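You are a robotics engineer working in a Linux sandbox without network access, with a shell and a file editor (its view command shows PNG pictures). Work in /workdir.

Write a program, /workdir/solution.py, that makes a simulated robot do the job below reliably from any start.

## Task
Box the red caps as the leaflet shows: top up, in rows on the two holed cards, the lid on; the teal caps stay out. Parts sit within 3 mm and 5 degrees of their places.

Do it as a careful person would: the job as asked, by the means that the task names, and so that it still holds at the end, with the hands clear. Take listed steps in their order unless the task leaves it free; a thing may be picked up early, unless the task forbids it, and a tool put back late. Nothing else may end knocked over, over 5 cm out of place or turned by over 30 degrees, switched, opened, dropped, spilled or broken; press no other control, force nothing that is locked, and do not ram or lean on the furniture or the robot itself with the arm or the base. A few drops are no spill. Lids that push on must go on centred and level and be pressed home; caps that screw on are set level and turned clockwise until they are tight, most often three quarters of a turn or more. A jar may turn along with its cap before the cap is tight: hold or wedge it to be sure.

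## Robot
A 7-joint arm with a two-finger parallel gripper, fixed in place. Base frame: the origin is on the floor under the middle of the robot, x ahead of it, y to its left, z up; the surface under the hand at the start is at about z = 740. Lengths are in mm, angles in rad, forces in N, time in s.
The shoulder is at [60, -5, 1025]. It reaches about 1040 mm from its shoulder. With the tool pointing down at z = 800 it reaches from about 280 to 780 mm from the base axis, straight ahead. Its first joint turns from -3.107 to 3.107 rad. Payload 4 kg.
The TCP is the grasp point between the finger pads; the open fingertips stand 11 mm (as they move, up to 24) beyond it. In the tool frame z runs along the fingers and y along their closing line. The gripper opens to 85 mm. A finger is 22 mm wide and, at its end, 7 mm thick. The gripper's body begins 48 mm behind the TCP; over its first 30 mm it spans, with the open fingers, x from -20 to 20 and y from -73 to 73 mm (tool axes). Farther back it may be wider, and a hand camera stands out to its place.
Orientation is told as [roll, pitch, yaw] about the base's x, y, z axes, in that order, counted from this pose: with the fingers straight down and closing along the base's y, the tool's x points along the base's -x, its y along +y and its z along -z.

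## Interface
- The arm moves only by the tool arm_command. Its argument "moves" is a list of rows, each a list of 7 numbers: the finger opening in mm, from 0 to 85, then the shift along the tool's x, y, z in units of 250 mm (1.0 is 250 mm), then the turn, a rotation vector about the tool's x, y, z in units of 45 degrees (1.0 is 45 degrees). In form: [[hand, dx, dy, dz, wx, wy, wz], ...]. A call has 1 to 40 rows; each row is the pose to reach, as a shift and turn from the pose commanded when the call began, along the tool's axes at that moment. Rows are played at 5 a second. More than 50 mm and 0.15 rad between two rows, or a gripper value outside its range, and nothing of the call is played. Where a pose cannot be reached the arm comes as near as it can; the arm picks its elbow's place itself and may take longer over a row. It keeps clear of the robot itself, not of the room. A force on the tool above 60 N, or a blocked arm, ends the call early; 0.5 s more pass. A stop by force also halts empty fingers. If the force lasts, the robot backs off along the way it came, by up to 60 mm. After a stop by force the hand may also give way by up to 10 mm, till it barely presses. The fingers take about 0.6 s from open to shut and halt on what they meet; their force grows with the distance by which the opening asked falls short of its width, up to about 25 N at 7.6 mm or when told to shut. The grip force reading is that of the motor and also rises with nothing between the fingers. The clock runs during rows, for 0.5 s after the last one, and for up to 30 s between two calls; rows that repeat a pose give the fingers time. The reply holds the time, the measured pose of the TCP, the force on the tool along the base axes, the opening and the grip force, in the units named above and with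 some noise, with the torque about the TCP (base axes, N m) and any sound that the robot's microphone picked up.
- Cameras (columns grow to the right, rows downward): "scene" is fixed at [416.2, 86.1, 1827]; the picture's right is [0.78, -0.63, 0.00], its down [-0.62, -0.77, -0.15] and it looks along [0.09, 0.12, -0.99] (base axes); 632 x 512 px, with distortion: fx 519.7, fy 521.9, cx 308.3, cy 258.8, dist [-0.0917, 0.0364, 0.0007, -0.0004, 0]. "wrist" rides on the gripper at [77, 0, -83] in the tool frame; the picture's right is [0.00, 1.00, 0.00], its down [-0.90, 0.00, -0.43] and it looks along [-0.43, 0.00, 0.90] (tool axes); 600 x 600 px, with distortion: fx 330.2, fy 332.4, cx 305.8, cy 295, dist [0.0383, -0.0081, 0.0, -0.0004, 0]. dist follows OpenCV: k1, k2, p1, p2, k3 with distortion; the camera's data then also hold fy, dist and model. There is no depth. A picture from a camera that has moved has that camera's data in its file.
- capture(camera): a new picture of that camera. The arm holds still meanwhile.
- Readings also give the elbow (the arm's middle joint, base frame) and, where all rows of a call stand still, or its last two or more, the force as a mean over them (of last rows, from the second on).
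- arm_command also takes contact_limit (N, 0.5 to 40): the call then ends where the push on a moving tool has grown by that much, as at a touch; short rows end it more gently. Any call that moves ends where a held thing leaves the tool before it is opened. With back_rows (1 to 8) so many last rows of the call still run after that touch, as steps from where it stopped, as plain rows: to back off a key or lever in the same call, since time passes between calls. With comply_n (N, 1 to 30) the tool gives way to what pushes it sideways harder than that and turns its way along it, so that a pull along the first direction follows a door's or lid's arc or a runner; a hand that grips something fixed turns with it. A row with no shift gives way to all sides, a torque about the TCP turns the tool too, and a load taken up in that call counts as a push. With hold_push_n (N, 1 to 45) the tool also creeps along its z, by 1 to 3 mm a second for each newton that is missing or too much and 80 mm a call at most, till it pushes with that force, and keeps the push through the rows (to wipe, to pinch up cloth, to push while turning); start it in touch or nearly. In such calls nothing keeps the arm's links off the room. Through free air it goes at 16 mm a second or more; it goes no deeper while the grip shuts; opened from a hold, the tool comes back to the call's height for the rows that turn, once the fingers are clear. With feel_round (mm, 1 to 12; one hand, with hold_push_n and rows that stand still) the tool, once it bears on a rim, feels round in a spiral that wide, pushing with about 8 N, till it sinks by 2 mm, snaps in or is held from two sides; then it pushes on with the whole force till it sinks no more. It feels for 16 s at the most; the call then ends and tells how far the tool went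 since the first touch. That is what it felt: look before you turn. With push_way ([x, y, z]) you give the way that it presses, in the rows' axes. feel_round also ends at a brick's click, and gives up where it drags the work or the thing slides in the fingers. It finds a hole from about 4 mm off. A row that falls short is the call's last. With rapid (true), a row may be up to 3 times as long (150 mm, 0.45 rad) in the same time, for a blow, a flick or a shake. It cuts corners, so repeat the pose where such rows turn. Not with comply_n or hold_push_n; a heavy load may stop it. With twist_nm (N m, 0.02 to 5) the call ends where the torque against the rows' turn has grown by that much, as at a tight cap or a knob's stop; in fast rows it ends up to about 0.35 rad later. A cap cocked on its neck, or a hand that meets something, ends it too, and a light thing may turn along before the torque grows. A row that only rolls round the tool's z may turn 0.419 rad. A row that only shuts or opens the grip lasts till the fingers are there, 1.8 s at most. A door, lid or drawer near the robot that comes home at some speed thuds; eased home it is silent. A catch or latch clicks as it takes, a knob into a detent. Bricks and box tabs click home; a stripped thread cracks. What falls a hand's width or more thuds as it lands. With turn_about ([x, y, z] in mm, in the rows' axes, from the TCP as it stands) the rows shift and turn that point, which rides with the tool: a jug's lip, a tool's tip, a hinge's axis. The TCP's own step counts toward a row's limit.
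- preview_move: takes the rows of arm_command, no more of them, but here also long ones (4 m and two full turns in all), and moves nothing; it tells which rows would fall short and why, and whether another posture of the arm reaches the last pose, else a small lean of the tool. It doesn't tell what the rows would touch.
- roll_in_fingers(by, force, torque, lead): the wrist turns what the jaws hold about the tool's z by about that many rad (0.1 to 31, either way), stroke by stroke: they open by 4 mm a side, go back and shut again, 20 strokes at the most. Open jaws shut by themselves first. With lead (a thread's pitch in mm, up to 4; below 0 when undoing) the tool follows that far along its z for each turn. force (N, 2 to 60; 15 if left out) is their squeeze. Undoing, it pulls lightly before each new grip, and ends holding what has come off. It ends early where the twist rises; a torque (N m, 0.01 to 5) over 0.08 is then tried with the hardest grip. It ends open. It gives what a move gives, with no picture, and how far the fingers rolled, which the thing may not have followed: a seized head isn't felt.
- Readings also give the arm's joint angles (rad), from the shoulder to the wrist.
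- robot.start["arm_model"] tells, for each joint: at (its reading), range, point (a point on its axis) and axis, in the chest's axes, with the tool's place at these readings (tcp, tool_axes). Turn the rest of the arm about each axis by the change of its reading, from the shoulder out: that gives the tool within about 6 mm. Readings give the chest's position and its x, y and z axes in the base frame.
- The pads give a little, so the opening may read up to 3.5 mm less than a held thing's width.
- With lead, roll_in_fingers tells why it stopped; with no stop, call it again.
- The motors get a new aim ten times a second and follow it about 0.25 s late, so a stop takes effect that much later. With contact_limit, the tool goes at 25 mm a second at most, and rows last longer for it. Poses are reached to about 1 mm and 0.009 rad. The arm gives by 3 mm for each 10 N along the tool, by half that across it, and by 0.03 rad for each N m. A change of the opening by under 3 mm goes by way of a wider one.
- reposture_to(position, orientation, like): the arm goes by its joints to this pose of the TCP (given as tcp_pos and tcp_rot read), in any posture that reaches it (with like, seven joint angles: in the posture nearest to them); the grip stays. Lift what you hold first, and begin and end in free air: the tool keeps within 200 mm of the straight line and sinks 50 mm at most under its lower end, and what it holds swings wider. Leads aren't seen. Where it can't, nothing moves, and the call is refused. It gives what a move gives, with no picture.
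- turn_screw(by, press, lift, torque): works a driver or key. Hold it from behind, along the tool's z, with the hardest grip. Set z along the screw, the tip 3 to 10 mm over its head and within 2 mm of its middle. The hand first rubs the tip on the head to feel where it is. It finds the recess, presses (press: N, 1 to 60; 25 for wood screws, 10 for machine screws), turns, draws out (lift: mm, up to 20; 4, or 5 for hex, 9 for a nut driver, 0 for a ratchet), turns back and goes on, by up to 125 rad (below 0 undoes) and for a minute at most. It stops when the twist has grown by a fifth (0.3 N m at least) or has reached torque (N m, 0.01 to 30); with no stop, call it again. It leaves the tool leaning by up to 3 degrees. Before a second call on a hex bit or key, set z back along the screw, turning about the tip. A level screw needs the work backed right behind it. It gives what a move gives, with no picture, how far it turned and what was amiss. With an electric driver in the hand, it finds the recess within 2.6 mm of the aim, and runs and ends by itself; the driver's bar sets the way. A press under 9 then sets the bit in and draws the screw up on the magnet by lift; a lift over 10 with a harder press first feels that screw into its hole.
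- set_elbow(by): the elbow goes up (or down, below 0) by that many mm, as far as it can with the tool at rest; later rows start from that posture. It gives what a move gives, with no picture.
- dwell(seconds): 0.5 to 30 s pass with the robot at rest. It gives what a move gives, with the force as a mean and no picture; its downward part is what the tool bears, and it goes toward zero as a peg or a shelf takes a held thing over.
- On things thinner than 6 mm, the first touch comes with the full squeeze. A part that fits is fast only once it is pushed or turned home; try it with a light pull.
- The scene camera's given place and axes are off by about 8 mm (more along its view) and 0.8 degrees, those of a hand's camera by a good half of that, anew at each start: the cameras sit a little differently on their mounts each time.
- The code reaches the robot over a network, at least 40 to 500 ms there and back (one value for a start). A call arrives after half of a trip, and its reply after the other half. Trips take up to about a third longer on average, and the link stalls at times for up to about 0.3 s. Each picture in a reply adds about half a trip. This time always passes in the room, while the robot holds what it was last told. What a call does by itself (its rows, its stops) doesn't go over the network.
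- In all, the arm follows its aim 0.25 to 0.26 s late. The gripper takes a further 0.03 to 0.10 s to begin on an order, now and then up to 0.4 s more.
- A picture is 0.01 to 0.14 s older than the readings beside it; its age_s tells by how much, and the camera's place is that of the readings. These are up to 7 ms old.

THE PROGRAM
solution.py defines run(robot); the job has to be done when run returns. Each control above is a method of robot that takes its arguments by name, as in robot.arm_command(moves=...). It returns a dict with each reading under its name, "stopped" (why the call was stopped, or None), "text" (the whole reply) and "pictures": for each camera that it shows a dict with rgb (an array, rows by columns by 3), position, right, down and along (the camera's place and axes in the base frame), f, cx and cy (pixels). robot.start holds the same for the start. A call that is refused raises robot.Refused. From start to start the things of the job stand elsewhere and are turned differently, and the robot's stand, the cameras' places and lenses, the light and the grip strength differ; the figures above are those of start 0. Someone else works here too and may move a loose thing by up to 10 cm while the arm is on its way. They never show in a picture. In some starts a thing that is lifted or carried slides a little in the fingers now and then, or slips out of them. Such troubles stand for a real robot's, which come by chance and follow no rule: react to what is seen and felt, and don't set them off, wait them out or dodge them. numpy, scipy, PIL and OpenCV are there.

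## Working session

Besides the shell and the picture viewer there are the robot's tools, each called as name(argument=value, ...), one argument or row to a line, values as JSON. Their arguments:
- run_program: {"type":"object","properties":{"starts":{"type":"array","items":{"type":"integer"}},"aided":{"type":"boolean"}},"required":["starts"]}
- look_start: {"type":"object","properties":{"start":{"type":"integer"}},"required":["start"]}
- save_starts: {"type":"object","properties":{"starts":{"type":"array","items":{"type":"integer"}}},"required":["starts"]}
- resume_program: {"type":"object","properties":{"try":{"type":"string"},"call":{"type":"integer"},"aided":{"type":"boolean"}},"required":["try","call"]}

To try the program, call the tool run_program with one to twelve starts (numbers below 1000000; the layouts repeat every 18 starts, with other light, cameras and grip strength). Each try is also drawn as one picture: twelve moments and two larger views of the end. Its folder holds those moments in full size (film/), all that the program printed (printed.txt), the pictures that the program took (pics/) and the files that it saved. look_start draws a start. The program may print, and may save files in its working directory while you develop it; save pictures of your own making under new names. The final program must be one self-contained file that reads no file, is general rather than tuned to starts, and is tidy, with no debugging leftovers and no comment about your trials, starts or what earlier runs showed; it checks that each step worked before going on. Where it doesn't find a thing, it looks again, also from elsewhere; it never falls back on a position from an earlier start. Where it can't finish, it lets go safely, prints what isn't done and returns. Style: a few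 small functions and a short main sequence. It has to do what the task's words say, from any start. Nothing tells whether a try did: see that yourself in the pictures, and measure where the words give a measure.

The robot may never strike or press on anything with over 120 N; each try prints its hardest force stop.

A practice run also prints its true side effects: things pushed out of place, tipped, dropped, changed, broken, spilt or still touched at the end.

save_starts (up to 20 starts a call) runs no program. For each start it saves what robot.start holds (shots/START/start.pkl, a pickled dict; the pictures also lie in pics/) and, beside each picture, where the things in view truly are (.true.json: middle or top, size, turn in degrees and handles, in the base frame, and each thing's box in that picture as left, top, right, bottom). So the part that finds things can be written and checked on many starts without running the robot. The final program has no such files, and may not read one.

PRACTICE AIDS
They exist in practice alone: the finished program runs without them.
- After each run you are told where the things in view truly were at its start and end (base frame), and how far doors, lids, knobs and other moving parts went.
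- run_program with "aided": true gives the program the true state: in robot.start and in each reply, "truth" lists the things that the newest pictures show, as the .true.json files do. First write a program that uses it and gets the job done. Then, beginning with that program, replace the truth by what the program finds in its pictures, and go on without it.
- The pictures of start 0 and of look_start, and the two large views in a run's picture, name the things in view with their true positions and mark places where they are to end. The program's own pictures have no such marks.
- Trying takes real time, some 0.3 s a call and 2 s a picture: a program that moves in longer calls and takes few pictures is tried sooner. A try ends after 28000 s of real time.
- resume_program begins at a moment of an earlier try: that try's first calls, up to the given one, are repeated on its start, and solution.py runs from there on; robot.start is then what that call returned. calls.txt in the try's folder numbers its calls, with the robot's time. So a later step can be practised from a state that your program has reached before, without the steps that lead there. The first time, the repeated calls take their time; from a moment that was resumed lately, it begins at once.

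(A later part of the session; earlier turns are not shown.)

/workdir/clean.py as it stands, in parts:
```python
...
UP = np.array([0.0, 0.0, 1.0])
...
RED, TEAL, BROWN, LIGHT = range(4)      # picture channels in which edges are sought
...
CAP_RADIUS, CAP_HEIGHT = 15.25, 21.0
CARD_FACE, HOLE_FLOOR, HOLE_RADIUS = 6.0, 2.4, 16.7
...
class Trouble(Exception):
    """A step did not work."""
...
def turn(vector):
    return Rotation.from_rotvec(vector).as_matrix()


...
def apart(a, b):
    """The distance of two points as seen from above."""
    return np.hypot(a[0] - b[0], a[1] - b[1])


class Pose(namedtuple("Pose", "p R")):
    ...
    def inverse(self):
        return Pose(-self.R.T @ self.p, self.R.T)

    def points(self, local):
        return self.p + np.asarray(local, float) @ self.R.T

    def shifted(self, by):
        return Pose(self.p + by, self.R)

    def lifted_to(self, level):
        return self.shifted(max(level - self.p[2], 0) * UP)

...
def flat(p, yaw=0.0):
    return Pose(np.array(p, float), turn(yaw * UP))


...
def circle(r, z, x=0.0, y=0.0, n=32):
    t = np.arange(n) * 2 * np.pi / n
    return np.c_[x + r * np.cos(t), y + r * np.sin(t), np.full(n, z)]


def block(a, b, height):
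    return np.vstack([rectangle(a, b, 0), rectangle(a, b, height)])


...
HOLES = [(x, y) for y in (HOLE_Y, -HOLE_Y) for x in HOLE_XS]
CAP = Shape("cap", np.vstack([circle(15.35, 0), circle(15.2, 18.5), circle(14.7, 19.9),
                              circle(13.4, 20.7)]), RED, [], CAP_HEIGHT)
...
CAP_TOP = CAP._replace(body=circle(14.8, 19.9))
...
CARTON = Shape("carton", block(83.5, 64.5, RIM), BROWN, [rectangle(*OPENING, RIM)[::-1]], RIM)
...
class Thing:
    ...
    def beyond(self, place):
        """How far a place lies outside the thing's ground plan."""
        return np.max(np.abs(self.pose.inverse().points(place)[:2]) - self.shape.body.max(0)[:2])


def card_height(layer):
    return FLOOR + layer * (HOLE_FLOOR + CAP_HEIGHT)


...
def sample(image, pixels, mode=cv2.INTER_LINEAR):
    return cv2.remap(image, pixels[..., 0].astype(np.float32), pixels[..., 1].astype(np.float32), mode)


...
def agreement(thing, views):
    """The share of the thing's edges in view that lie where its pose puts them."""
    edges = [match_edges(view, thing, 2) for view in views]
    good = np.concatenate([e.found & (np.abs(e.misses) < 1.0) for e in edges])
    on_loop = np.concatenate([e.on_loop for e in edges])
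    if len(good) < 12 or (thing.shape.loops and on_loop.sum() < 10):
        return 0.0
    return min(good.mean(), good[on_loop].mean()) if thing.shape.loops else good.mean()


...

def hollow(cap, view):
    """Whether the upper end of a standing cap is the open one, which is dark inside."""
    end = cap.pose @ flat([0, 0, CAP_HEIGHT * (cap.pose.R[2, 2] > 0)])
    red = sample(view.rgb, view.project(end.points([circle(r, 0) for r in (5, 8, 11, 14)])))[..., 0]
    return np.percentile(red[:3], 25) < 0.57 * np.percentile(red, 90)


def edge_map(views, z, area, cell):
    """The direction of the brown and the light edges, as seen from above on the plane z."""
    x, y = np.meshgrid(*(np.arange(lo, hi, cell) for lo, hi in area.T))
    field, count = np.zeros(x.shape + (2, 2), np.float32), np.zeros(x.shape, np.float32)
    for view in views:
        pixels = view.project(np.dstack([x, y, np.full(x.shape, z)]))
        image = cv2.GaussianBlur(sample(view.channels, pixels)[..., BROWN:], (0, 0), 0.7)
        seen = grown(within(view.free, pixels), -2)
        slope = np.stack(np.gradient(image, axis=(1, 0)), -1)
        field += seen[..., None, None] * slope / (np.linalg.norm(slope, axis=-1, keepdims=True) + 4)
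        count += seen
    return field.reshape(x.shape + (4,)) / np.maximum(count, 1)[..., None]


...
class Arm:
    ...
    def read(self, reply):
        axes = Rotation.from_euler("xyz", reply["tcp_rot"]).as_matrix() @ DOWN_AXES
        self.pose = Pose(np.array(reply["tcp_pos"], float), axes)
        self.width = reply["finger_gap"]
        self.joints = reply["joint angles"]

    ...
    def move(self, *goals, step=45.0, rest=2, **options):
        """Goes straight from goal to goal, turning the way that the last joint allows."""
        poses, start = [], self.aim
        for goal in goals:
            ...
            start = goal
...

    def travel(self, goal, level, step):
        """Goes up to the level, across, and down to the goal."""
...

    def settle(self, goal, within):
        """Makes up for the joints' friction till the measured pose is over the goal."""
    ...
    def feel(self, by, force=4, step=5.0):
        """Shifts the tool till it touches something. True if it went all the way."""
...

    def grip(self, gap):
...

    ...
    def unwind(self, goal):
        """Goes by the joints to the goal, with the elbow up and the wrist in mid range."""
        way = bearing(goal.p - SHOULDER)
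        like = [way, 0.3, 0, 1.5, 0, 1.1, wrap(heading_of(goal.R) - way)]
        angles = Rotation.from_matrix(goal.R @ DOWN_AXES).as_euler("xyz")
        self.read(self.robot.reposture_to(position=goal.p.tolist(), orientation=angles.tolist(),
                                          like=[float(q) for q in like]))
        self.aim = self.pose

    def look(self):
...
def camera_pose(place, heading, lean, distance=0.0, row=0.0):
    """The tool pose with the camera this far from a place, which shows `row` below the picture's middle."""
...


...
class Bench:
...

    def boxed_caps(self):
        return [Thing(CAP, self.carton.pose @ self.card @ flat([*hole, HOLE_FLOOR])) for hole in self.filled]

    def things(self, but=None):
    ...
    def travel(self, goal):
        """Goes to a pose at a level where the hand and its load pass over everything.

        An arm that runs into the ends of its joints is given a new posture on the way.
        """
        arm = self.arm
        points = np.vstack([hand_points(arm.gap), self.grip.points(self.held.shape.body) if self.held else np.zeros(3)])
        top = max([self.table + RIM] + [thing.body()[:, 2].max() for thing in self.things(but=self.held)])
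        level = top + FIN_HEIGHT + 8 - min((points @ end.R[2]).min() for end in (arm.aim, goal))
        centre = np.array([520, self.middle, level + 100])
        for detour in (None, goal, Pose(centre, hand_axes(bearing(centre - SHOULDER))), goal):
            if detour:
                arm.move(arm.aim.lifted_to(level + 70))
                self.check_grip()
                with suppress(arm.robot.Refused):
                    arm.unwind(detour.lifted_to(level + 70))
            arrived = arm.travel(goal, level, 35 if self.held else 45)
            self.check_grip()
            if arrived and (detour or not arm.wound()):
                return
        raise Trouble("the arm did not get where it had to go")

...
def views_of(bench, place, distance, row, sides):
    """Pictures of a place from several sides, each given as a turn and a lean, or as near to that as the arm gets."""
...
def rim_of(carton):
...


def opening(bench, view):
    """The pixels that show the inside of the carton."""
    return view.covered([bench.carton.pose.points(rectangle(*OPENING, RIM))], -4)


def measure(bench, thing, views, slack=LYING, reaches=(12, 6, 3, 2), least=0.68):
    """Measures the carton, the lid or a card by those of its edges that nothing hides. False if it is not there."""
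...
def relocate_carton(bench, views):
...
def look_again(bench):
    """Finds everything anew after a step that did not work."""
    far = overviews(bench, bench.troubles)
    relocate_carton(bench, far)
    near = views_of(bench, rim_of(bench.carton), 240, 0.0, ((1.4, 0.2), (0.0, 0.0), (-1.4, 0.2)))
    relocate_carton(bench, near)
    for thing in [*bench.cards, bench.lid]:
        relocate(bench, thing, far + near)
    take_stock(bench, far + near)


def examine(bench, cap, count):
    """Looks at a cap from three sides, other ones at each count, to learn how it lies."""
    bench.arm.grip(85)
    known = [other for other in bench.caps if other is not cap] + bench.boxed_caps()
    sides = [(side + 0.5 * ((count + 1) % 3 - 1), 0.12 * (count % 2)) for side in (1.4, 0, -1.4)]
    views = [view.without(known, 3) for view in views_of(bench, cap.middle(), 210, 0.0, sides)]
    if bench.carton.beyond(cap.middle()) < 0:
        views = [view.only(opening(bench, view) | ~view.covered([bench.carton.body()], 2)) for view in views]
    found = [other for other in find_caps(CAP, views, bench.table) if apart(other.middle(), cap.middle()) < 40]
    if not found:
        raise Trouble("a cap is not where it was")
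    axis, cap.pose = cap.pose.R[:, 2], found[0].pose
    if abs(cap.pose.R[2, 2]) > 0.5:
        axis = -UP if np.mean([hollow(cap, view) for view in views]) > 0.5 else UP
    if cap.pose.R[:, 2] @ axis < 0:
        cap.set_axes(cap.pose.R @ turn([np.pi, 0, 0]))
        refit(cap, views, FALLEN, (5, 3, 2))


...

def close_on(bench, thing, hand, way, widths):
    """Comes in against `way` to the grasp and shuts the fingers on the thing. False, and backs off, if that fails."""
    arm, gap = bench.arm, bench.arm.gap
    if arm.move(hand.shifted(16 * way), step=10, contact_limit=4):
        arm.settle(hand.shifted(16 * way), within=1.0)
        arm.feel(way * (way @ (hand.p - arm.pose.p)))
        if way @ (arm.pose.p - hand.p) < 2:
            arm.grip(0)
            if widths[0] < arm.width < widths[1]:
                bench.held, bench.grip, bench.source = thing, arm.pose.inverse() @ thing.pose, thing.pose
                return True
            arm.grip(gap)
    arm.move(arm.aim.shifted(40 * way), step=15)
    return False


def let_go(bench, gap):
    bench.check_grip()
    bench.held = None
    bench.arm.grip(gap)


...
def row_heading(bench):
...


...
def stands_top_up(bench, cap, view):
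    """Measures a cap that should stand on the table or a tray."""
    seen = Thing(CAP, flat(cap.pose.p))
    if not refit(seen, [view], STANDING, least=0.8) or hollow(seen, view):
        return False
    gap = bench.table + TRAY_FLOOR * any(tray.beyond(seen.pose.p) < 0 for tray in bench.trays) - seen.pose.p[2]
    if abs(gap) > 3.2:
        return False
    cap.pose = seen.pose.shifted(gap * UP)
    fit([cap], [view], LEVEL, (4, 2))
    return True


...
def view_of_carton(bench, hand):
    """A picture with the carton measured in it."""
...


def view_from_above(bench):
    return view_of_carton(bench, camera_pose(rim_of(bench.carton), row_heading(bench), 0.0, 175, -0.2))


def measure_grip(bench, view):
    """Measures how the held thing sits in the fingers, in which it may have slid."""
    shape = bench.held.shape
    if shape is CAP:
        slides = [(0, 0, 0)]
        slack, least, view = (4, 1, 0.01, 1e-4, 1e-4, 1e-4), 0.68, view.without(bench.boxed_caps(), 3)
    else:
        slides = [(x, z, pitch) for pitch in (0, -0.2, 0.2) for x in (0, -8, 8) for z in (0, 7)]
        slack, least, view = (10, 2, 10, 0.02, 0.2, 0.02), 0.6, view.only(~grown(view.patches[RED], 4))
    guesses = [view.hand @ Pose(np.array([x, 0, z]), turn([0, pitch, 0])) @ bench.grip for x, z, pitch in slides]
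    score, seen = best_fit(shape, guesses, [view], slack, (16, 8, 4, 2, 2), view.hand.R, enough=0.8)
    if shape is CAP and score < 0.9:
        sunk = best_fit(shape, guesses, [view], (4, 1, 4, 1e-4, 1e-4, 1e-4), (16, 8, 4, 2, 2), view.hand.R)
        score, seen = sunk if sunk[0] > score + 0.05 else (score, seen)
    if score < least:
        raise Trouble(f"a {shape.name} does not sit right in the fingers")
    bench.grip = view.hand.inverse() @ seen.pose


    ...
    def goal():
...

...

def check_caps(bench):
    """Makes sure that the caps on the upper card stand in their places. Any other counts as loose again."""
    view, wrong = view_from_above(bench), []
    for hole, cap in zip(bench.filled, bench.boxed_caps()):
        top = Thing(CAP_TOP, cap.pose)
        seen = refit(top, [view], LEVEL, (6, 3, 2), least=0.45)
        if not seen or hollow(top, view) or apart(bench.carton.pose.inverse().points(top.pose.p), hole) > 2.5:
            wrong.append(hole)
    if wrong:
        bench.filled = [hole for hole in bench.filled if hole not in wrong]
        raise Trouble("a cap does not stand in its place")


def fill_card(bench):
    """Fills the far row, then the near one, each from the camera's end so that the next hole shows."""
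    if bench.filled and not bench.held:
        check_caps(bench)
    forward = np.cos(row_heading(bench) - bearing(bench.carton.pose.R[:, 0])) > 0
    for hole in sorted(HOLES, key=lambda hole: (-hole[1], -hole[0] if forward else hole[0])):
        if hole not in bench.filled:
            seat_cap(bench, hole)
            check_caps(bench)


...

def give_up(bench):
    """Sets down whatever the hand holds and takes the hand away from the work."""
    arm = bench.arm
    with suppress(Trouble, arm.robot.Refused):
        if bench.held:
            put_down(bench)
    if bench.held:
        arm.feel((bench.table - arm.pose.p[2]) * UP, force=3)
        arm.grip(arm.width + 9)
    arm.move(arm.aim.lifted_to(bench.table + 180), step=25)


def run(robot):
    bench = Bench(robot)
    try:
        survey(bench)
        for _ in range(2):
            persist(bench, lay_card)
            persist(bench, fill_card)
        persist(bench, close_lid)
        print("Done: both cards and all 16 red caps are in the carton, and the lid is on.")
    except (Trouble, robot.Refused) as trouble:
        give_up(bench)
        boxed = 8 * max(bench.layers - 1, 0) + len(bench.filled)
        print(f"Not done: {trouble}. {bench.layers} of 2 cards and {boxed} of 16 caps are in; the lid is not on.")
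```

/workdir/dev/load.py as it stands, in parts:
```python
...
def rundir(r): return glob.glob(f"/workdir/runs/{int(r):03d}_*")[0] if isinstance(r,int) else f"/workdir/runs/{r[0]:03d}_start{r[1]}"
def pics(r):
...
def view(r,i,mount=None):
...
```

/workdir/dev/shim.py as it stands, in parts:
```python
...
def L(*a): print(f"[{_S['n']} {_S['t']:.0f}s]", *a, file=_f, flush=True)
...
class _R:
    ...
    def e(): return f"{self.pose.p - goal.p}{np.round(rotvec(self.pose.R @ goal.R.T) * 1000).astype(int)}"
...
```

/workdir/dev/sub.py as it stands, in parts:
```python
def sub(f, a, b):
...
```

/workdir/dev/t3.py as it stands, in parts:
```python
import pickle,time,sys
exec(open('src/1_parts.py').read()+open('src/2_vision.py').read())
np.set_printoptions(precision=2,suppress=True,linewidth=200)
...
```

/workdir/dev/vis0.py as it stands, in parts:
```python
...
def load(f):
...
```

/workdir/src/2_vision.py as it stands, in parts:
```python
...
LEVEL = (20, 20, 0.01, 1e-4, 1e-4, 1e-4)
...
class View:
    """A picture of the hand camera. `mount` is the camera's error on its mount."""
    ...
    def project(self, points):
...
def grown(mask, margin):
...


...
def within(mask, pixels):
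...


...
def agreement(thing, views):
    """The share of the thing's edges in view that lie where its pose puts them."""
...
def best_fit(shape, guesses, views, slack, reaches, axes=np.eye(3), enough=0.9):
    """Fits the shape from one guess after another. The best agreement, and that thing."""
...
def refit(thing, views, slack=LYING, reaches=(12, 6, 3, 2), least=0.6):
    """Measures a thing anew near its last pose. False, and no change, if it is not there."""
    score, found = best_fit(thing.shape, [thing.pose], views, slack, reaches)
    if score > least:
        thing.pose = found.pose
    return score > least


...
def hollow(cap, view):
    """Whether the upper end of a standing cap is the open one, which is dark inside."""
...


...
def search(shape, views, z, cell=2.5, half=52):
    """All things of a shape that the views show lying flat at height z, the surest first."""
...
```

```bash
cd /workdir; cp -r src old/src_012; cat dev/sub.py; cat > dev/e1.py <<'E'
exec(open('dev/sub.py').read())
sub('src/2_vision.py','''    """Measures a thing anew near its last pose. False, and no change, if it is not there."""
    score, found = best_fit(thing.shape, [thing.pose], views, slack, reaches)
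''','''    """Measures a thing anew, at its last pose and round about. False, and no change, if it is not there."""
    fits = [best_fit(thing.shape, [thing.pose], views, slack, some) for some in (reaches[-2:], reaches)]
    score, found = max(fits, key=lambda item: item[0])
''')
E
python3 dev/e1.py; cat > dev/t5.py <<'E'
exec(open('/workdir/dev/load.py').read())
import re
from multiprocessing import Pool
class B: pass
def one(a):
    r,s=a;out=[];multi=[]
    c=pickle.load(open(rundir((r,s))+'/caps.pkl','rb'));P=pics((r,s));prev=cp=None;last=None
    V=lambda i:View(dict(c[i]['pic'],rgb=cv2.imread(P[i])[...,::-1]),c[i]['p'],c[i]['gap'],c[-1]['mount'])
    nrel=0
    for l in open(f'runs/{r:03d}_start{s}/dbg.txt'):
        m=re.search(r'  pic (\d+)',l)
        if m: i=int(m.group(1))
        m=re.search(r'refit carton True ag \S+ \[(.*?)\] r\[(.*?)\]',l)
        if m: prev,cp=cp,flat(np.array(m.group(1).split(),float),np.radians(float(m.group(2).split()[2])))
        m=re.search(r'TOPS (\d)',l)
        def tops(b,views,layer):
            res=[]
            for h in HOLES:
                cap=Thing(CAP_TOP,b.carton.pose@flat([*h,card_height(layer-1)+HOLE_FLOOR]))
                if not within(grown(views[0].patches[RED],1),views[0].project(cap.pose.points(circle(8,21))))[0].mean()>.5: continue
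                ok=refit(cap,views,LEVEL,(6,3,2),least=.1)
                res.append((s,i,layer,*h,*(b.carton.pose.inverse().points(cap.pose.p)[:2]-h),agreement(cap,views),np.mean([hollow(cap,v) for v in views])))
            return res
        if m:
            layer=int(m.group(1));b=B();b.carton=Thing(CARTON,prev);b.held=None;v=V(i);measure(b,b.carton,[v],least=.6)
            out+=tops(b,[v],layer);last=layer
        if 'relocate_carton' in l:
            nrel+=1
            if nrel%2==0 and last:
                b=B();b.carton=Thing(CARTON,cp);multi+=tops(b,[V(k) for k in (i-2,i-1,i)],last)
    return out,multi
if __name__=='__main__':
    R=Pool(8).map(one,[(12,s) for s in (18,19,20,21,22,23,25,28,29,33,34,35)])
    for k in (0,1):
        a=np.array([x for r in R for x in r[k]]);d=np.hypot(a[:,5],a[:,6])
        print(len(a),np.percentile(d,[50,90,99,100]),np.percentile(a[:,7],[0,1,10,50]))
        print(a[(d>2.2)|(a[:,7]<.5)|(a[:,8]>.4)])
E
nproc; OMP_NUM_THREADS=1 python3 dev/t5.py
```

```text
def sub(f, a, b):
    s=open(f).read(); assert s.count(a)==1,(f,a,s.count(a)); open(f,'w').write(s.replace(a,b))
def block(f, start, end, new):
    s=open(f).read(); i=s.index(start); j=s.index(end,i+1); open(f,'w').write(s[:i]+new+s[j:])
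2
1079 [0.77 1.38 2.03 4.16] [0.46 0.6  0.76 0.92]
[[ 22.   106.     1.   -55.5  -26.     2.01  -1.21   0.94   0.  ]
 [ 22.   109.     1.   -55.5   26.    -2.18  -1.57   0.87   0.  ]
 [ 22.   109.     1.   -20.5   26.    -3.75  -1.8    0.81   0.  ]
 [ 22.   109.     1.    20.5   26.    -3.09  -1.75   0.97   0.  ]
 [ 22.   109.     1.   -55.5  -26.    -1.52  -1.8    0.97   0.  ]
 [ 22.   109.     1.   -20.5  -26.    -2.52  -1.22   0.94   0.  ]
 [ 22.   119.     1.   -55.5  -26.     1.78  -1.91   1.     0.  ]
 [ 28.   102.     2.   -55.5   26.    -3.86   0.93   0.51   0.  ]
 [ 28.   139.     2.   -55.5   26.    -3.83   0.28   0.46   0.  ]]
130 [0.79 1.59 2.26 2.33] [0.78 0.78 0.82 0.88]
[[ 22.   118.     1.   -55.5  -26.     1.52  -1.74   0.94   0.  ]
 [ 22.   128.     1.   -55.5  -26.     1.44  -1.83   0.91   0.  ]]
```

```bash
cd /workdir; cat > dev/e2.py <<'E'
exec(open('dev/sub.py').read())
f='src/5_job.py'
block(f,'def close_on(','def let_go(','''def close_on(bench, thing, hand, way, widths):
    """Comes in against `way` to the grasp and shuts the fingers. False, and backs off, if they hold no such thing."""
    arm, gap = bench.arm, bench.arm.gap
    if arm.move(hand.shifted(16 * way), step=10, contact_limit=4):
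        arm.settle(hand.shifted(16 * way), within=1.0)
        for _ in range(2):
            free = arm.feel(way * (way @ (hand.p - arm.pose.p)))
            short = way @ (arm.pose.p - hand.p)
            if short < 1.5 or not free:
                break
        if short < 2:
            arm.grip(0)
            if widths[0] < arm.width < widths[1]:
                bench.held, bench.grip, bench.source = thing, arm.pose.inverse() @ thing.pose, thing.pose
                return True
            arm.grip(gap)
    arm.move(arm.aim.shifted(40 * way), step=15)
    return False


''')
block(f,'def view_from_above(','def measure_grip(','''def view_from_above(bench):
    """A picture of the whole carton between the wide open fingers."""
    hand = camera_pose(rim_of(bench.carton), row_heading(bench), 0.0, 180, -0.06)
    bench.travel(hand)
    bench.arm.grip(85)
    return view_of_carton(bench, hand)


''')
block(f,'def check_caps(','def fill_card(','''def stands_in(bench, hole, views):
    """Whether a cap stands top up in its place in a hole of the upper card."""
    top = Thing(CAP_TOP, bench.cap_in(hole).pose)
    seen = refit(top, views, LEVEL, (6, 3, 2), least=0.55)
    return seen and not hollow(top, views) and apart(bench.carton.pose.inverse().points(top.pose.p), hole) < 2.5


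def check_caps(bench):
    """Makes sure of the caps on the upper card, in doubt from more sides. Any not in its place is loose again."""
    views = [view_from_above(bench)]
    wrong = [hole for hole in bench.filled if not stands_in(bench, hole, views)]
    if wrong:
        views = views_of_carton(bench)
        relocate_carton(bench, views)
        wrong = [hole for hole in wrong if not stands_in(bench, hole, views)]
    if wrong:
        bench.filled = [hole for hole in bench.filled if hole not in wrong]
        raise Trouble("a cap does not stand in its place")


''')
sub(f,"or hollow(seen, view):","or hollow(seen, [view]):")
sub(f,'''def give_up(bench):
    """Sets down whatever the hand holds and takes the hand away from the work."""''','''def withdraw(bench):
    """Sets down whatever the hand still holds and takes the hand away from the work."""''')
sub(f,"arm.move(arm.aim.lifted_to(bench.table + 180), step=25)","arm.move(arm.aim.lifted_to(bench.table + 220), step=25)")
sub(f,'''        give_up(bench)
        boxed''','''        boxed''')
sub(f,'''are in; the lid is not on.")
''','''are in; the lid is not on.")
    withdraw(bench)
''')
f='src/2_vision.py'
block(f,'def hollow(','def edge_map(','''def hollow(cap, views):
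    """Whether the upper end of a standing cap is the open one, which is dark inside."""
    end = cap.pose @ flat([0, 0, CAP_HEIGHT * (cap.pose.R[2, 2] > 0)])
    rings = end.points([circle(r, 0) for r in (5, 8, 11, 14)])
    reds = [sample(view.rgb, view.project(rings))[..., 0] for view in views]
    return np.mean([np.percentile(red[:3], 25) < 0.57 * np.percentile(red, 90) for red in reds]) > 0.5


''')
f='src/4_bench.py'
sub(f,"axis = -UP if np.mean([hollow(cap, view) for view in views]) > 0.5 else UP","axis = -UP if hollow(cap, views) else UP")
sub(f,'''    def boxed_caps(self):
        return [Thing(CAP, self.carton.pose @ self.card @ flat([*hole, HOLE_FLOOR])) for hole in self.filled]
''','''    def cap_in(self, hole):
        return Thing(CAP, self.carton.pose @ self.card @ flat([*hole, HOLE_FLOOR]))

    def boxed_caps(self):
        return [self.cap_in(hole) for hole in self.filled]
''')
sub(f,'''def opening(bench, view):''','''def views_of_carton(bench):
    bench.arm.grip(85)
    return views_of(bench, rim_of(bench.carton), 240, 0.0, ((1.4, 0.2), (0.0, 0.0), (-1.4, 0.2)))


def opening(bench, view):''')
sub(f,"    near = views_of(bench, rim_of(bench.carton), 240, 0.0, ((1.4, 0.2), (0.0, 0.0), (-1.4, 0.2)))\n","    near = views_of_carton(bench)\n")
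sub(f,'''def views_of_carton(bench):
    bench.arm.grip(85)
''','''def views_of_carton(bench):
''')
E
python3 dev/e2.py; ./build.sh; cat build.sh; awk 'length>120' clean.py; tail -25 src/5_job.py; cat dev/x_drop.py
```

```text
1294 clean.py
#!/bin/bash
cd /workdir; cat src/*.py > clean.py
if [ "$1" = clean ]; then cp clean.py solution.py; else cat clean.py dev/shim.py $@ > solution.py; fi
python3 -c "import ast;ast.parse(open('solution.py').read())" && wc -l clean.py
    for spot in sorted(spots, key=lambda p: 0.03 * apart(p, bench.arm.pose.p) - min([80] + [t.beyond(p) for t in things])):
def withdraw(bench):
    """Sets down whatever the hand still holds and takes the hand away from the work."""
    arm = bench.arm
    with suppress(Trouble, arm.robot.Refused):
        if bench.held:
            put_down(bench)
    if bench.held:
        arm.feel((bench.table - arm.pose.p[2]) * UP, force=3)
        arm.grip(arm.width + 9)
    arm.move(arm.aim.lifted_to(bench.table + 220), step=25)


def run(robot):
    bench = Bench(robot)
    try:
        survey(bench)
        for _ in range(2):
            persist(bench, lay_card)
            persist(bench, fill_card)
        persist(bench, close_lid)
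        print("Done: both cards and all 16 red caps are in the carton, and the lid is on.")
    except (Trouble, robot.Refused) as trouble:
        boxed = 8 * max(bench.layers - 1, 0) + len(bench.filled)
        print(f"Not done: {trouble}. {bench.layers} of 2 cards and {boxed} of 16 caps are in; the lid is not on.")
    withdraw(bench)

# ---- practice only: let things fall on the way, to exercise the recovery
_SALT = 1
_D = {'picks': {'cap': 0, 'card': 0, 'lid': 0}, 'armed': False}
_co = close_on
def close_on(b, t, *a):
    _co(b, t, *a)
    if 'rng' not in _D:
        rng = _D['rng'] = np.random.default_rng([_SALT, int(abs(b.carton.pose.p[1]) * 7), int(b.carton.pose.p[0])])
        _D['due'] = {'cap': set(rng.choice(np.arange(1, 19), 3, replace=False)), 'card': {int(rng.integers(1, 3))}, 'lid': {1} if rng.random() < 0.6 else set()}
        L('FAULTS', _D['due'])
    _D['picks'][t.shape.name] += 1
    _D['armed'] = _D['picks'][t.shape.name] in _D['due'][t.shape.name]
def _hook(kw):
    b = _S['b']
    if not (_D['armed'] and b.held and len(kw['moves']) > 6): return kw
    _D['armed'] = False
    rows = kw['moves']; k = int(_D['rng'].integers(2, len(rows)))
    rest = [list(r) for r in (rows[k:] + [rows[-1]] * 8)[:4]]
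    wide = b.arm.width + 10
    new = rows[:k] + [[wide] + r[1:] for r in rest] + [[0] + rest[-1][1:]] * 4
    L('DROP', b.held.shape.name, 'row', k, 'of', len(rows), 'at', b.arm.aim.points(np.array(rest[0][1:4]) * 250))
    return dict(kw, moves=new)
_S['hook'] = _hook
```

```bash
cd /workdir; cat > dev/e3.py <<'E'
exec(open('dev/sub.py').read())
f='src/2_vision.py'
sub(f,'''    good = np.concatenate([e.found & (np.abs(e.misses) < 1.0) for e in edges])
    on_loop = np.concatenate([e.on_loop for e in edges])
    if len(good) < 12 or (thing.shape.loops and on_loop.sum() < 10):
        return 0.0
''','''    if sum(len(e.points) for e in edges) < 12 or (thing.shape.loops and sum(e.on_loop.sum() for e in edges) < 10):
        return 0.0
    good = np.concatenate([e.found & (np.abs(e.misses) < 1.0) for e in edges])
    on_loop = np.concatenate([e.on_loop for e in edges])
''')
f='src/3_arm.py'
sub(f,'''        """Goes by the joints to the goal, with the elbow up and the wrist in mid range."""''','''        """Goes by the joints to the goal, if it can, with the elbow up and the wrist in mid range."""''')
sub(f,'''        self.read(self.robot.reposture_to(position=goal.p.tolist(), orientation=angles.tolist(),
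                                          like=[float(q) for q in like]))
        self.aim = self.pose
''','''        with suppress(self.robot.Refused):
            self.read(self.robot.reposture_to(position=goal.p.tolist(), orientation=angles.tolist(),
                                              like=[float(q) for q in like]))
            self.aim = self.pose
''')
f='src/4_bench.py'
sub(f,'''                with suppress(arm.robot.Refused):
                    arm.unwind(detour.lifted_to(level + 70))
''','''                arm.unwind(detour.lifted_to(level + 70))
''')
f='src/5_job.py'
sub(f,'''    for spot in sorted(spots, key=lambda p: 0.03 * apart(p, bench.arm.pose.p) - min([80] + [t.beyond(p) for t in things])):
''','''    spots.sort(key=lambda p: 0.03 * apart(p, bench.arm.pose.p) - min([80] + [t.beyond(p) for t in things]))
    for spot in spots:
''')
E
python3 dev/e3.py; cat > dev/x_move.py <<'E'

# ---- practice only: falsify the believed place of the carton, to exercise the recovery
_M = {'n': 0, 'checks': 0}
def _rng(b):
    if 'rng' not in _M:
        r = _M['rng'] = np.random.default_rng([2, int(abs(b.carton.pose.p[1]) * 7), int(b.carton.pose.p[0])])
        d = r.choice(np.arange(2, 19), 4, replace=False)
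        _M['before'], _M['after'] = {int(d[0]), int(d[1]), (1, 10, 19)[r.integers(3)]}, {int(d[2]), int(d[3])}
        _M['doubt'] = set(r.choice(np.arange(1, 16), 2, replace=False)); _M['quit'] = r.random() < 0.2
        L('FAULTS', _M)
    return _M['rng']
def _shove(b):
    r = _rng(b); by = turn(r.uniform(0, 6.3) * UP)[:, 0] * r.uniform(15, 100)
    b.carton.pose = b.carton.pose.shifted(by); L('SHOVE', by)
_co = close_on
def close_on(b, *a):
    ok = _co(b, *a); _rng(b); _M['n'] += ok
    if ok and _M['n'] in _M['before']: _shove(b)
    if ok and _M['quit'] and _M['n'] == 14: b.troubles = 99; raise Trouble('practice')
    return ok
_mg = measure_grip
def measure_grip(b, v):
    _mg(b, v)
    if _M['n'] in _M['after']: _M['after'].discard(_M['n']); _shove(b)
_si = stands_in
def stands_in(b, hole, views):
    r = _si(b, hole, views)
    if len(views) == 1 and _M['n'] in _M['doubt']: L('DOUBT'); return False
    return r
E
./build.sh dev/x_move.py; awk 'length>120' clean.py
```

```text
1295 clean.py
```

run_program(
  starts=[22,28,6,8,9,12,13,14,15,17],
  aided=true,
)

```text
start 22: the program ran to its end; ended at 1454 s after 709 calls; force stops 0; side effects: none; picture: runs/013_start22/film.png
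truly, at the start (base frame, mm): cap carton middle [567.0, 263.0, 767.0], turned -93.0 degrees; holed card middle [780.0, 528.0, 752.0], turned -73.0 degrees; drained cap middle [378.0, 511.0, 750.0], turned -174.0 degrees; drained cap middle [489.0, 638.0, 750.0], turned -88.0 degrees; drained cap middle [415.0, 586.0, 750.0], turned -42.0 degrees; drained cap middle [581.0, 644.0, 750.0], turned -64.0 degrees; drained cap middle [379.0, 339.0, 750.0], turned 158.0 degrees; drained cap middle [442.0, 307.0, 750.0], turned -50.0 degrees; drained cap middle [549.0, 497.0, 754.0], turned 127.0 degrees; drained cap middle [554.0, 556.0, 754.0], turned -85.0 degrees; holed card middle [757.0, 83.0, 752.0], turned -92.0 degrees; drained cap middle [459.0, 208.0, 750.0], turned -143.0 degrees; drained cap middle [582.0, 90.0, 754.0], turned -141.0 degrees; drained cap middle [388.0, -42.0, 750.0], turned -173.0 degrees; drained cap middle [629.0, -91.0, 750.0], turned -155.0 degrees; drained cap middle [643.0, 78.0, 754.0], turned -54.0 degrees
truly, at the end (base frame, mm): carton lid middle [569.0, 263.0, 798.0], turned -93.0 degrees; drained cap middle [522.0, 65.0, 754.0], turned -50.0 degrees; draining tray middle [575.0, 65.0, 746.0], turned -90.0 degrees; drained cap middle [574.0, 442.0, 754.0], turned 110.0 degrees; draining tray middle [575.0, 495.0, 746.0], turned -90.0 degrees; cap packing leaflet middle [938.0, 198.0, 873.0], turned -89.0 degrees
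Trouble: the card is not where it was.
Trouble: the carton is not where it was.
Trouble: the carton is not where it was.
Trouble: a cap does not go into its hole.
Trouble: the carton is not where it was.
Trouble: the carton is not where it was.
Done: both cards and all 16 red caps are in the carton, and the lid is on.

start 28: the program ran to its end; ended at 921 s after 446 calls; force stops 0; side effects: none; picture: runs/013_start28/film.png
truly, at the start (base frame, mm): cap carton middle [552.0, 252.0, 767.0], turned 6.0 degrees; holed card middle [753.0, 454.0, 752.0], turned -100.0 degrees; drained cap middle [628.0, 583.0, 750.0], turned -145.0 degrees; drained cap middle [355.0, 425.0, 750.0], turned -156.0 degrees; drained cap middle [391.0, 488.0, 750.0], turned -177.0 degrees; drained cap middle [574.0, 448.0, 754.0], turned -14.0 degrees; drained cap middle [761.0, 583.0, 750.0], turned 93.0 degrees; drained cap middle [441.0, 573.0, 750.0], turned -107.0 degrees; drained cap middle [644.0, 418.0, 754.0], turned -30.0 degrees; drained cap middle [335.0, 360.0, 750.0], turned -100.0 degrees; holed card middle [742.0, -9.0, 752.0], turned -88.0 degrees; drained cap middle [606.0, -128.0, 750.0], turned 36.0 degrees; drained cap middle [639.0, 126.0, 750.0], turned 31.0 degrees; drained cap middle [389.0, 312.0, 750.0], turned -145.0 degrees; drained cap middle [514.0, 71.0, 754.0], turned -101.0 degrees; drained cap middle [392.0, 220.0, 750.0], turned -135.0 degrees
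truly, at the end (base frame, mm): cap carton middle [552.0, 252.0, 767.0], turned 6.0 degrees; drained cap middle [628.0, 583.0, 750.0], turned -145.0 degrees; drained cap middle [606.0, 284.0, 780.0], turned -177.0 degrees; drained cap middle [761.0, 583.0, 750.0], turned 93.0 degrees; drained cap middle [531.0, 277.0, 780.0], turned -106.0 degrees; drained cap middle [644.0, 418.0, 754.0], turned -30.0 degrees; holed card middle [553.0, 252.0, 779.0], turned 6.0 degrees; drained cap middle [606.0, -128.0, 750.0], turned 36.0 degrees; drained cap middle [406.0, -78.0, 750.0], turned -174.0 degrees; drained cap middle [570.0, 280.0, 780.0], turned 113.0 degrees; carton lid middle [747.0, 230.0, 760.0], turned -89.0 degrees; drained cap middle [522.0, 15.0, 754.0], turned -50.0 degrees; draining tray middle [575.0, 15.0, 746.0], turned -90.0 degrees
Trouble: the carton is not where it was.
Trouble: the carton is not where it was.
Trouble: the carton is not where it was.
Trouble: the carton is not where it was.
Trouble: the carton is not where it was.
Trouble: practice.
Not done: practice. 2 of 2 cards and 11 of 16 caps are in; the lid is not on.

start 6: the program ran to its end; ended at 1087 s after 614 calls; force stops 0; side effects: none; picture: runs/013_start6/film.png
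truly, at the start (base frame, mm): cap carton middle [574.0, 119.0, 767.0], turned -95.0 degrees; holed card middle [748.0, 338.0, 752.0], turned -88.0 degrees; drained cap middle [372.0, 378.0, 750.0], turned -41.0 degrees; drained cap middle [588.0, 403.0, 754.0], turned -24.0 degrees; drained cap middle [523.0, 276.0, 754.0], turned -166.0 degrees; drained cap middle [766.0, 466.0, 750.0], turned -52.0 degrees; drained cap middle [577.0, 347.0, 754.0], turned 70.0 degrees; drained cap middle [365.0, 293.0, 750.0], turned -59.0 degrees; drained cap middle [701.0, 465.0, 750.0], turned 170.0 degrees; drained cap middle [422.0, 469.0, 750.0], turned 1.0 degrees; holed card middle [757.0, -85.0, 752.0], turned -88.0 degrees; drained cap middle [430.0, 269.0, 750.0], turned 26.0 degrees; drained cap middle [695.0, -219.0, 750.0], turned -92.0 degrees; drained cap middle [462.0, -223.0, 750.0], turned 46.0 degrees; drained cap middle [431.0, -136.0, 750.0], turned 41.0 degrees; drained cap middle [433.0, 195.0, 750.0], turned -44.0 degrees
truly, at the end (base frame, mm): carton lid middle [577.0, 119.0, 798.0], turned -96.0 degrees; drained cap middle [522.0, -85.0, 754.0], turned -50.0 degrees; draining tray middle [575.0, -85.0, 746.0], turned -90.0 degrees; drained cap middle [574.0, 292.0, 754.0], turned 110.0 degrees; draining tray middle [575.0, 345.0, 746.0], turned -90.0 degrees; cap packing leaflet middle [934.0, 130.0, 873.0], turned -90.0 degrees
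Trouble: the carton is not where it was.
Trouble: the carton is not where it was.
Trouble: the carton is not where it was.
Trouble: the carton is not where it was.
Trouble: the carton is not where it was.
Done: both cards and all 16 red caps are in the carton, and the lid is on.

start 8: the program ran to its end; ended at 1918 s after 995 calls; force stops 0; side effects: none; picture: runs/013_start8/film.png
truly, at the start (base frame, mm): cap carton middle [566.0, -108.0, 767.0], turned -91.0 degrees; holed card middle [766.0, 102.0, 752.0], turned -91.0 degrees; drained cap middle [536.0, 133.0, 754.0], turned -90.0 degrees; drained cap middle [652.0, 134.0, 754.0], turned -79.0 degrees; drained cap middle [781.0, 225.0, 750.0], turned 45.0 degrees; drained cap middle [383.0, 81.0, 750.0], turned -12.0 degrees; drained cap middle [357.0, 18.0, 750.0], turned 22.0 degrees; drained cap middle [453.0, 187.0, 750.0], turned 16.0 degrees; drained cap middle [653.0, 65.0, 754.0], turned 176.0 degrees; drained cap middle [328.0, -79.0, 750.0], turned -143.0 degrees; holed card middle [756.0, -310.0, 752.0], turned -88.0 degrees; drained cap middle [383.0, -145.0, 750.0], turned -41.0 degrees; drained cap middle [462.0, -475.0, 750.0], turned 178.0 degrees; drained cap middle [664.0, -468.0, 750.0], turned -90.0 degrees; drained cap middle [635.0, -311.0, 754.0], turned -71.0 degrees; drained cap middle [562.0, -461.0, 750.0], turned -109.0 degrees
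truly, at the end (base frame, mm): carton lid middle [568.0, -108.0, 798.0], turned -91.0 degrees; drained cap middle [585.0, 29.0, 754.0], turned 110.0 degrees; draining tray middle [586.0, 82.0, 746.0], turned -90.0 degrees; drained cap middle [529.0, -319.0, 754.0], turned -53.0 degrees; draining tray middle [582.0, -321.0, 746.0], turned -93.0 degrees; cap packing leaflet middle [943.0, -125.0, 873.0], turned -90.0 degrees
Trouble: the carton is not where it was.
Trouble: a cap does not stand in its place.
Trouble: a cap slipped out of the fingers.
Trouble: the carton is not where it was.
Trouble: a card slipped out of the fingers.
Trouble: the carton is not where it was.
Trouble: a cap slipped out of the fingers.
Trouble: a lid slipped out of the fingers.
Done: both cards and all 16 red caps are in the carton, and the lid is on.

start 9: the program ran to its end; ended at 1049 s after 649 calls; force stops 0; side effects: none; picture: runs/013_start9/film.png
truly, at the start (base frame, mm): cap carton middle [575.0, 87.0, 767.0], turned -90.0 degrees; holed card middle [749.0, 292.0, 752.0], turned -88.0 degrees; drained cap middle [620.0, 306.0, 754.0], turned -171.0 degrees; drained cap middle [537.0, 294.0, 754.0], turned -20.0 degrees; drained cap middle [377.0, 286.0, 750.0], turned -67.0 degrees; drained cap middle [740.0, 425.0, 750.0], turned 169.0 degrees; drained cap middle [485.0, 407.0, 750.0], turned 116.0 degrees; drained cap middle [351.0, 138.0, 750.0], turned 133.0 degrees; drained cap middle [512.0, 472.0, 750.0], turned 19.0 degrees; drained cap middle [612.0, 359.0, 754.0], turned 75.0 degrees; holed card middle [757.0, -135.0, 752.0], turned -88.0 degrees; drained cap middle [365.0, -22.0, 750.0], turned 10.0 degrees; drained cap middle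 [410.0, -205.0, 750.0], turned 25.0 degrees; drained cap middle [638.0, -312.0, 750.0], turned -88.0 degrees; drained cap middle [645.0, -148.0, 754.0], turned -105.0 degrees; drained cap middle [474.0, -259.0, 750.0], turned 153.0 degrees
truly, at the end (base frame, mm): cap carton middle [576.0, 87.0, 767.0], turned -90.0 degrees; carton lid middle [577.0, 87.0, 798.0], turned -90.0 degrees; drained cap middle [574.0, 242.0, 754.0], turned 110.0 degrees; drained cap middle [527.0, -133.0, 754.0], turned -48.0 degrees; draining tray middle [580.0, -132.0, 746.0], turned -88.0 degrees; draining tray middle [575.0, 295.0, 746.0], turned -90.0 degrees; cap packing leaflet middle [938.0, 95.0, 873.0], turned -89.0 degrees
Trouble: the carton is not where it was.
Trouble: the carton is not where it was.
Trouble: the carton is not where it was.
Trouble: the carton is not where it was.
Trouble: the carton is not where it was.
Done: both cards and all 16 red caps are in the carton, and the lid is on.

start 12: the program ran to its end; ended at 1000 s after 608 calls; force stops 0; side effects: none; picture: runs/013_start12/film.png
truly, at the start (base frame, mm): cap carton middle [577.0, 183.0, 767.0], turned -88.0 degrees; holed card middle [742.0, 408.0, 752.0], turned -91.0 degrees; drained cap middle [522.0, 401.0, 754.0], turned 139.0 degrees; drained cap middle [391.0, 249.0, 750.0], turned -175.0 degrees; drained cap middle [676.0, 522.0, 750.0], turned -85.0 degrees; drained cap middle [592.0, 543.0, 750.0], turned 155.0 degrees; drained cap middle [471.0, 547.0, 750.0], turned -122.0 degrees; drained cap middle [443.0, 187.0, 750.0], turned 139.0 degrees; drained cap middle [320.0, 343.0, 750.0], turned 5.0 degrees; drained cap middle [581.0, 434.0,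 754.0], turned 27.0 degrees; holed card middle [754.0, -24.0, 752.0], turned -89.0 degrees; drained cap middle [307.0, 4.0, 750.0], turned 66.0 degrees; drained cap middle [587.0, -42.0, 754.0], turned -1.0 degrees; drained cap middle [576.0, 16.0, 754.0], turned 30.0 degrees; drained cap middle [375.0, -64.0, 750.0], turned 160.0 degrees; drained cap middle [774.0, -149.0, 750.0], turned -139.0 degrees
truly, at the end (base frame, mm): carton lid middle [576.0, 184.0, 798.0], turned -87.0 degrees; drained cap middle [574.0, 342.0, 754.0], turned 110.0 degrees; drained cap middle [522.0, -35.0, 754.0], turned -50.0 degrees; draining tray middle [575.0, -35.0, 746.0], turned -90.0 degrees; draining tray middle [575.0, 395.0, 746.0], turned -90.0 degrees; cap packing leaflet middle [934.0, 165.0, 873.0], turned -91.0 degrees
Trouble: the carton is not where it was.
Trouble: the carton is not where it was.
Trouble: the carton is not where it was.
Trouble: the carton is not where it was.
Done: both cards and all 16 red caps are in the carton, and the lid is on.

start 13: the program ran to its end; ended at 1265 s after 642 calls; force stops 0; side effects: none; picture: runs/013_start13/film.png
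truly, at the start (base frame, mm): cap carton middle [580.0, 261.0, 767.0], turned -92.0 degrees; holed card middle [751.0, 496.0, 752.0], turned -90.0 degrees; drained cap middle [634.0, 435.0, 754.0], turned 168.0 degrees; drained cap middle [339.0, 545.0, 750.0], turned 131.0 degrees; drained cap middle [376.0, 264.0, 750.0], turned 89.0 degrees; drained cap middle [410.0, 595.0, 750.0], turned 58.0 degrees; drained cap middle [449.0, 387.0, 750.0], turned -55.0 degrees; drained cap middle [489.0, 661.0, 750.0], turned -104.0 degrees; drained cap middle [373.0, 371.0, 750.0], turned -132.0 degrees; drained cap middle [464.0, 329.0, 750.0], turned 108.0 degrees; holed card middle [757.0, 65.0, 752.0], turned -88.0 degrees; drained cap middle [512.0, 129.0, 754.0], turned -168.0 degrees; drained cap middle [428.0, 4.0, 750.0], turned -123.0 degrees; drained cap middle [616.0, -117.0, 750.0], turned -88.0 degrees; drained cap middle [631.0, 34.0, 754.0], turned 123.0 degrees; drained cap middle [450.0, -55.0, 750.0], turned -4.0 degrees
truly, at the end (base frame, mm): cap carton middle [581.0, 261.0, 767.0], turned -91.0 degrees; carton lid middle [581.0, 262.0, 798.0], turned -91.0 degrees; drained cap middle [522.0, 65.0, 754.0], turned -50.0 degrees; draining tray middle [575.0, 65.0, 746.0], turned -90.0 degrees; drained cap middle [574.0, 442.0, 754.0], turned 110.0 degrees; draining tray middle [575.0, 495.0, 746.0], turned -90.0 degrees; cap packing leaflet middle [943.0, 285.0, 873.0], turned -89.0 degrees
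Trouble: the card is not where it was.
Trouble: the carton is not where it was.
Trouble: the carton is not where it was.
Trouble: the carton is not where it was.
Trouble: the carton is not where it was.
Trouble: the carton is not where it was.
Done: both cards and all 16 red caps are in the carton, and the lid is on.

start 14: the program ran to its end; ended at 1256 s after 647 calls; force stops 0; side effects: none; picture: runs/013_start14/film.png
truly, at the start (base frame, mm): cap carton middle [560.0, 205.0, 767.0], turned -90.0 degrees; holed card middle [757.0, 395.0, 752.0], turned -92.0 degrees; drained cap middle [333.0, 323.0, 750.0], turned -23.0 degrees; drained cap middle [580.0, 414.0, 754.0], turned 28.0 degrees; drained cap middle [392.0, 122.0, 750.0], turned 93.0 degrees; drained cap middle [661.0, 570.0, 750.0], turned -162.0 degrees; drained cap middle [397.0, 494.0, 750.0], turned -142.0 degrees; drained cap middle [521.0, 530.0, 750.0], turned 58.0 degrees; drained cap middle [640.0, 445.0, 754.0], turned -155.0 degrees; drained cap middle [627.0, 343.0, 754.0], turned -130.0 degrees; holed card middle [751.0, -28.0, 752.0], turned -92.0 degrees; drained cap middle [598.0, -50.0, 754.0], turned 67.0 degrees; drained cap middle [402.0, -43.0, 750.0], turned 90.0 degrees; drained cap middle [445.0, -123.0, 750.0], turned -139.0 degrees; drained cap middle [603.0, -200.0, 750.0], turned -20.0 degrees; drained cap middle [444.0, 185.0, 750.0], turned -64.0 degrees
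truly, at the end (base frame, mm): cap carton middle [561.0, 206.0, 767.0], turned -89.0 degrees; carton lid middle [562.0, 205.0, 798.0], turned -89.0 degrees; drained cap middle [574.0, 342.0, 754.0], turned 110.0 degrees; drained cap middle [522.0, -35.0, 754.0], turned -50.0 degrees; draining tray middle [575.0, -35.0, 746.0], turned -90.0 degrees; draining tray middle [575.0, 395.0, 746.0], turned -90.0 degrees; cap packing leaflet middle [930.0, 131.0, 873.0], turned -90.0 degrees
Trouble: the carton is not where it was.
Trouble: the carton is not where it was.
Trouble: the carton is not where it was.
Trouble: the carton is not where it was.
Trouble: the carton is not where it was.
Done: both cards and all 16 red caps are in the carton, and the lid is on.

start 15: the program ran to its end; ended at 1276 s after 717 calls; force stops 0; side effects: none; picture: runs/013_start15/film.png
truly, at the start (base frame, mm): cap carton middle [448.0, 116.0, 767.0], turned 167.0 degrees; holed card middle [808.0, 373.0, 752.0], turned -94.0 degrees; drained cap middle [571.0, 502.0, 750.0], turned -116.0 degrees; drained cap middle [675.0, 295.0, 754.0], turned -165.0 degrees; drained cap middle [536.0, 230.0, 750.0], turned 91.0 degrees; drained cap middle [682.0, 356.0, 754.0], turned 24.0 degrees; drained cap middle [638.0, 118.0, 750.0], turned 131.0 degrees; drained cap middle [700.0, 489.0, 750.0], turned -122.0 degrees; drained cap middle [415.0, 266.0, 750.0], turned -93.0 degrees; drained cap middle [642.0, 514.0, 750.0], turned -106.0 degrees; holed card middle [827.0, -152.0, 752.0], turned -96.0 degrees; drained cap middle [392.0, -58.0, 750.0], turned -46.0 degrees; drained cap middle [686.0, -56.0, 754.0], turned -157.0 degrees; drained cap middle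 [618.0, 42.0, 750.0], turned 149.0 degrees; drained cap middle [454.0, 2.0, 750.0], turned 8.0 degrees; drained cap middle [721.0, -240.0, 750.0], turned 23.0 degrees
truly, at the end (base frame, mm): cap carton middle [449.0, 118.0, 767.0], turned 167.0 degrees; carton lid middle [449.0, 118.0, 798.0], turned -13.0 degrees; drained cap middle [572.0, -85.0, 754.0], turned -50.0 degrees; drained cap middle [624.0, 292.0, 754.0], turned 110.0 degrees; draining tray middle [625.0, -85.0, 746.0], turned -90.0 degrees; draining tray middle [625.0, 345.0, 746.0], turned -90.0 degrees
Trouble: the carton is not where it was.
Trouble: the carton is not where it was.
Trouble: the carton is not where it was.
Trouble: the carton is not where it was.
Trouble: the carton is not where it was.
Done: both cards and all 16 red caps are in the carton, and the lid is on.

start 17: the program ran to its end; ended at 1141 s after 619 calls; force stops 0; side effects: none; picture: runs/013_start17/film.png
truly, at the start (base frame, mm): cap carton middle [573.0, 260.0, 767.0], turned -86.0 degrees; holed card middle [757.0, 491.0, 752.0], turned -97.0 degrees; drained cap middle [515.0, 493.0, 754.0], turned 176.0 degrees; drained cap middle [392.0, 411.0, 750.0], turned 151.0 degrees; drained cap middle [369.0, 468.0, 750.0], turned 124.0 degrees; drained cap middle [459.0, 324.0, 750.0], turned -16.0 degrees; drained cap middle [572.0, 653.0, 750.0], turned -33.0 degrees; drained cap middle [465.0, 379.0, 750.0], turned -39.0 degrees; drained cap middle [510.0, 549.0, 754.0], turned -117.0 degrees; drained cap middle [424.0, 633.0, 750.0], turned -154.0 degrees; holed card middle [757.0, 93.0, 752.0], turned -92.0 degrees; drained cap middle [401.0, 134.0, 750.0], turned -156.0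 degrees; drained cap middle [390.0, 312.0, 750.0], turned 124.0 degrees; drained cap middle [434.0, 250.0, 750.0], turned -74.0 degrees; drained cap middle [797.0, -49.0, 750.0], turned 139.0 degrees; drained cap middle [391.0, 78.0, 750.0], turned 16.0 degrees
truly, at the end (base frame, mm): carton lid middle [574.0, 260.0, 798.0], turned -86.0 degrees; drained cap middle [522.0, 65.0, 754.0], turned -50.0 degrees; draining tray middle [575.0, 65.0, 746.0], turned -90.0 degrees; drained cap middle [574.0, 442.0, 754.0], turned 110.0 degrees; draining tray middle [575.0, 495.0, 746.0], turned -90.0 degrees; cap packing leaflet middle [943.0, 296.0, 873.0], turned -90.0 degrees
Trouble: the carton is not where it was.
Trouble: the carton is not where it was.
Trouble: the carton is not where it was.
Trouble: the carton is not where it was.
Trouble: the carton is not where it was.
Done: both cards and all 16 red caps are in the carton, and the lid is on.
```

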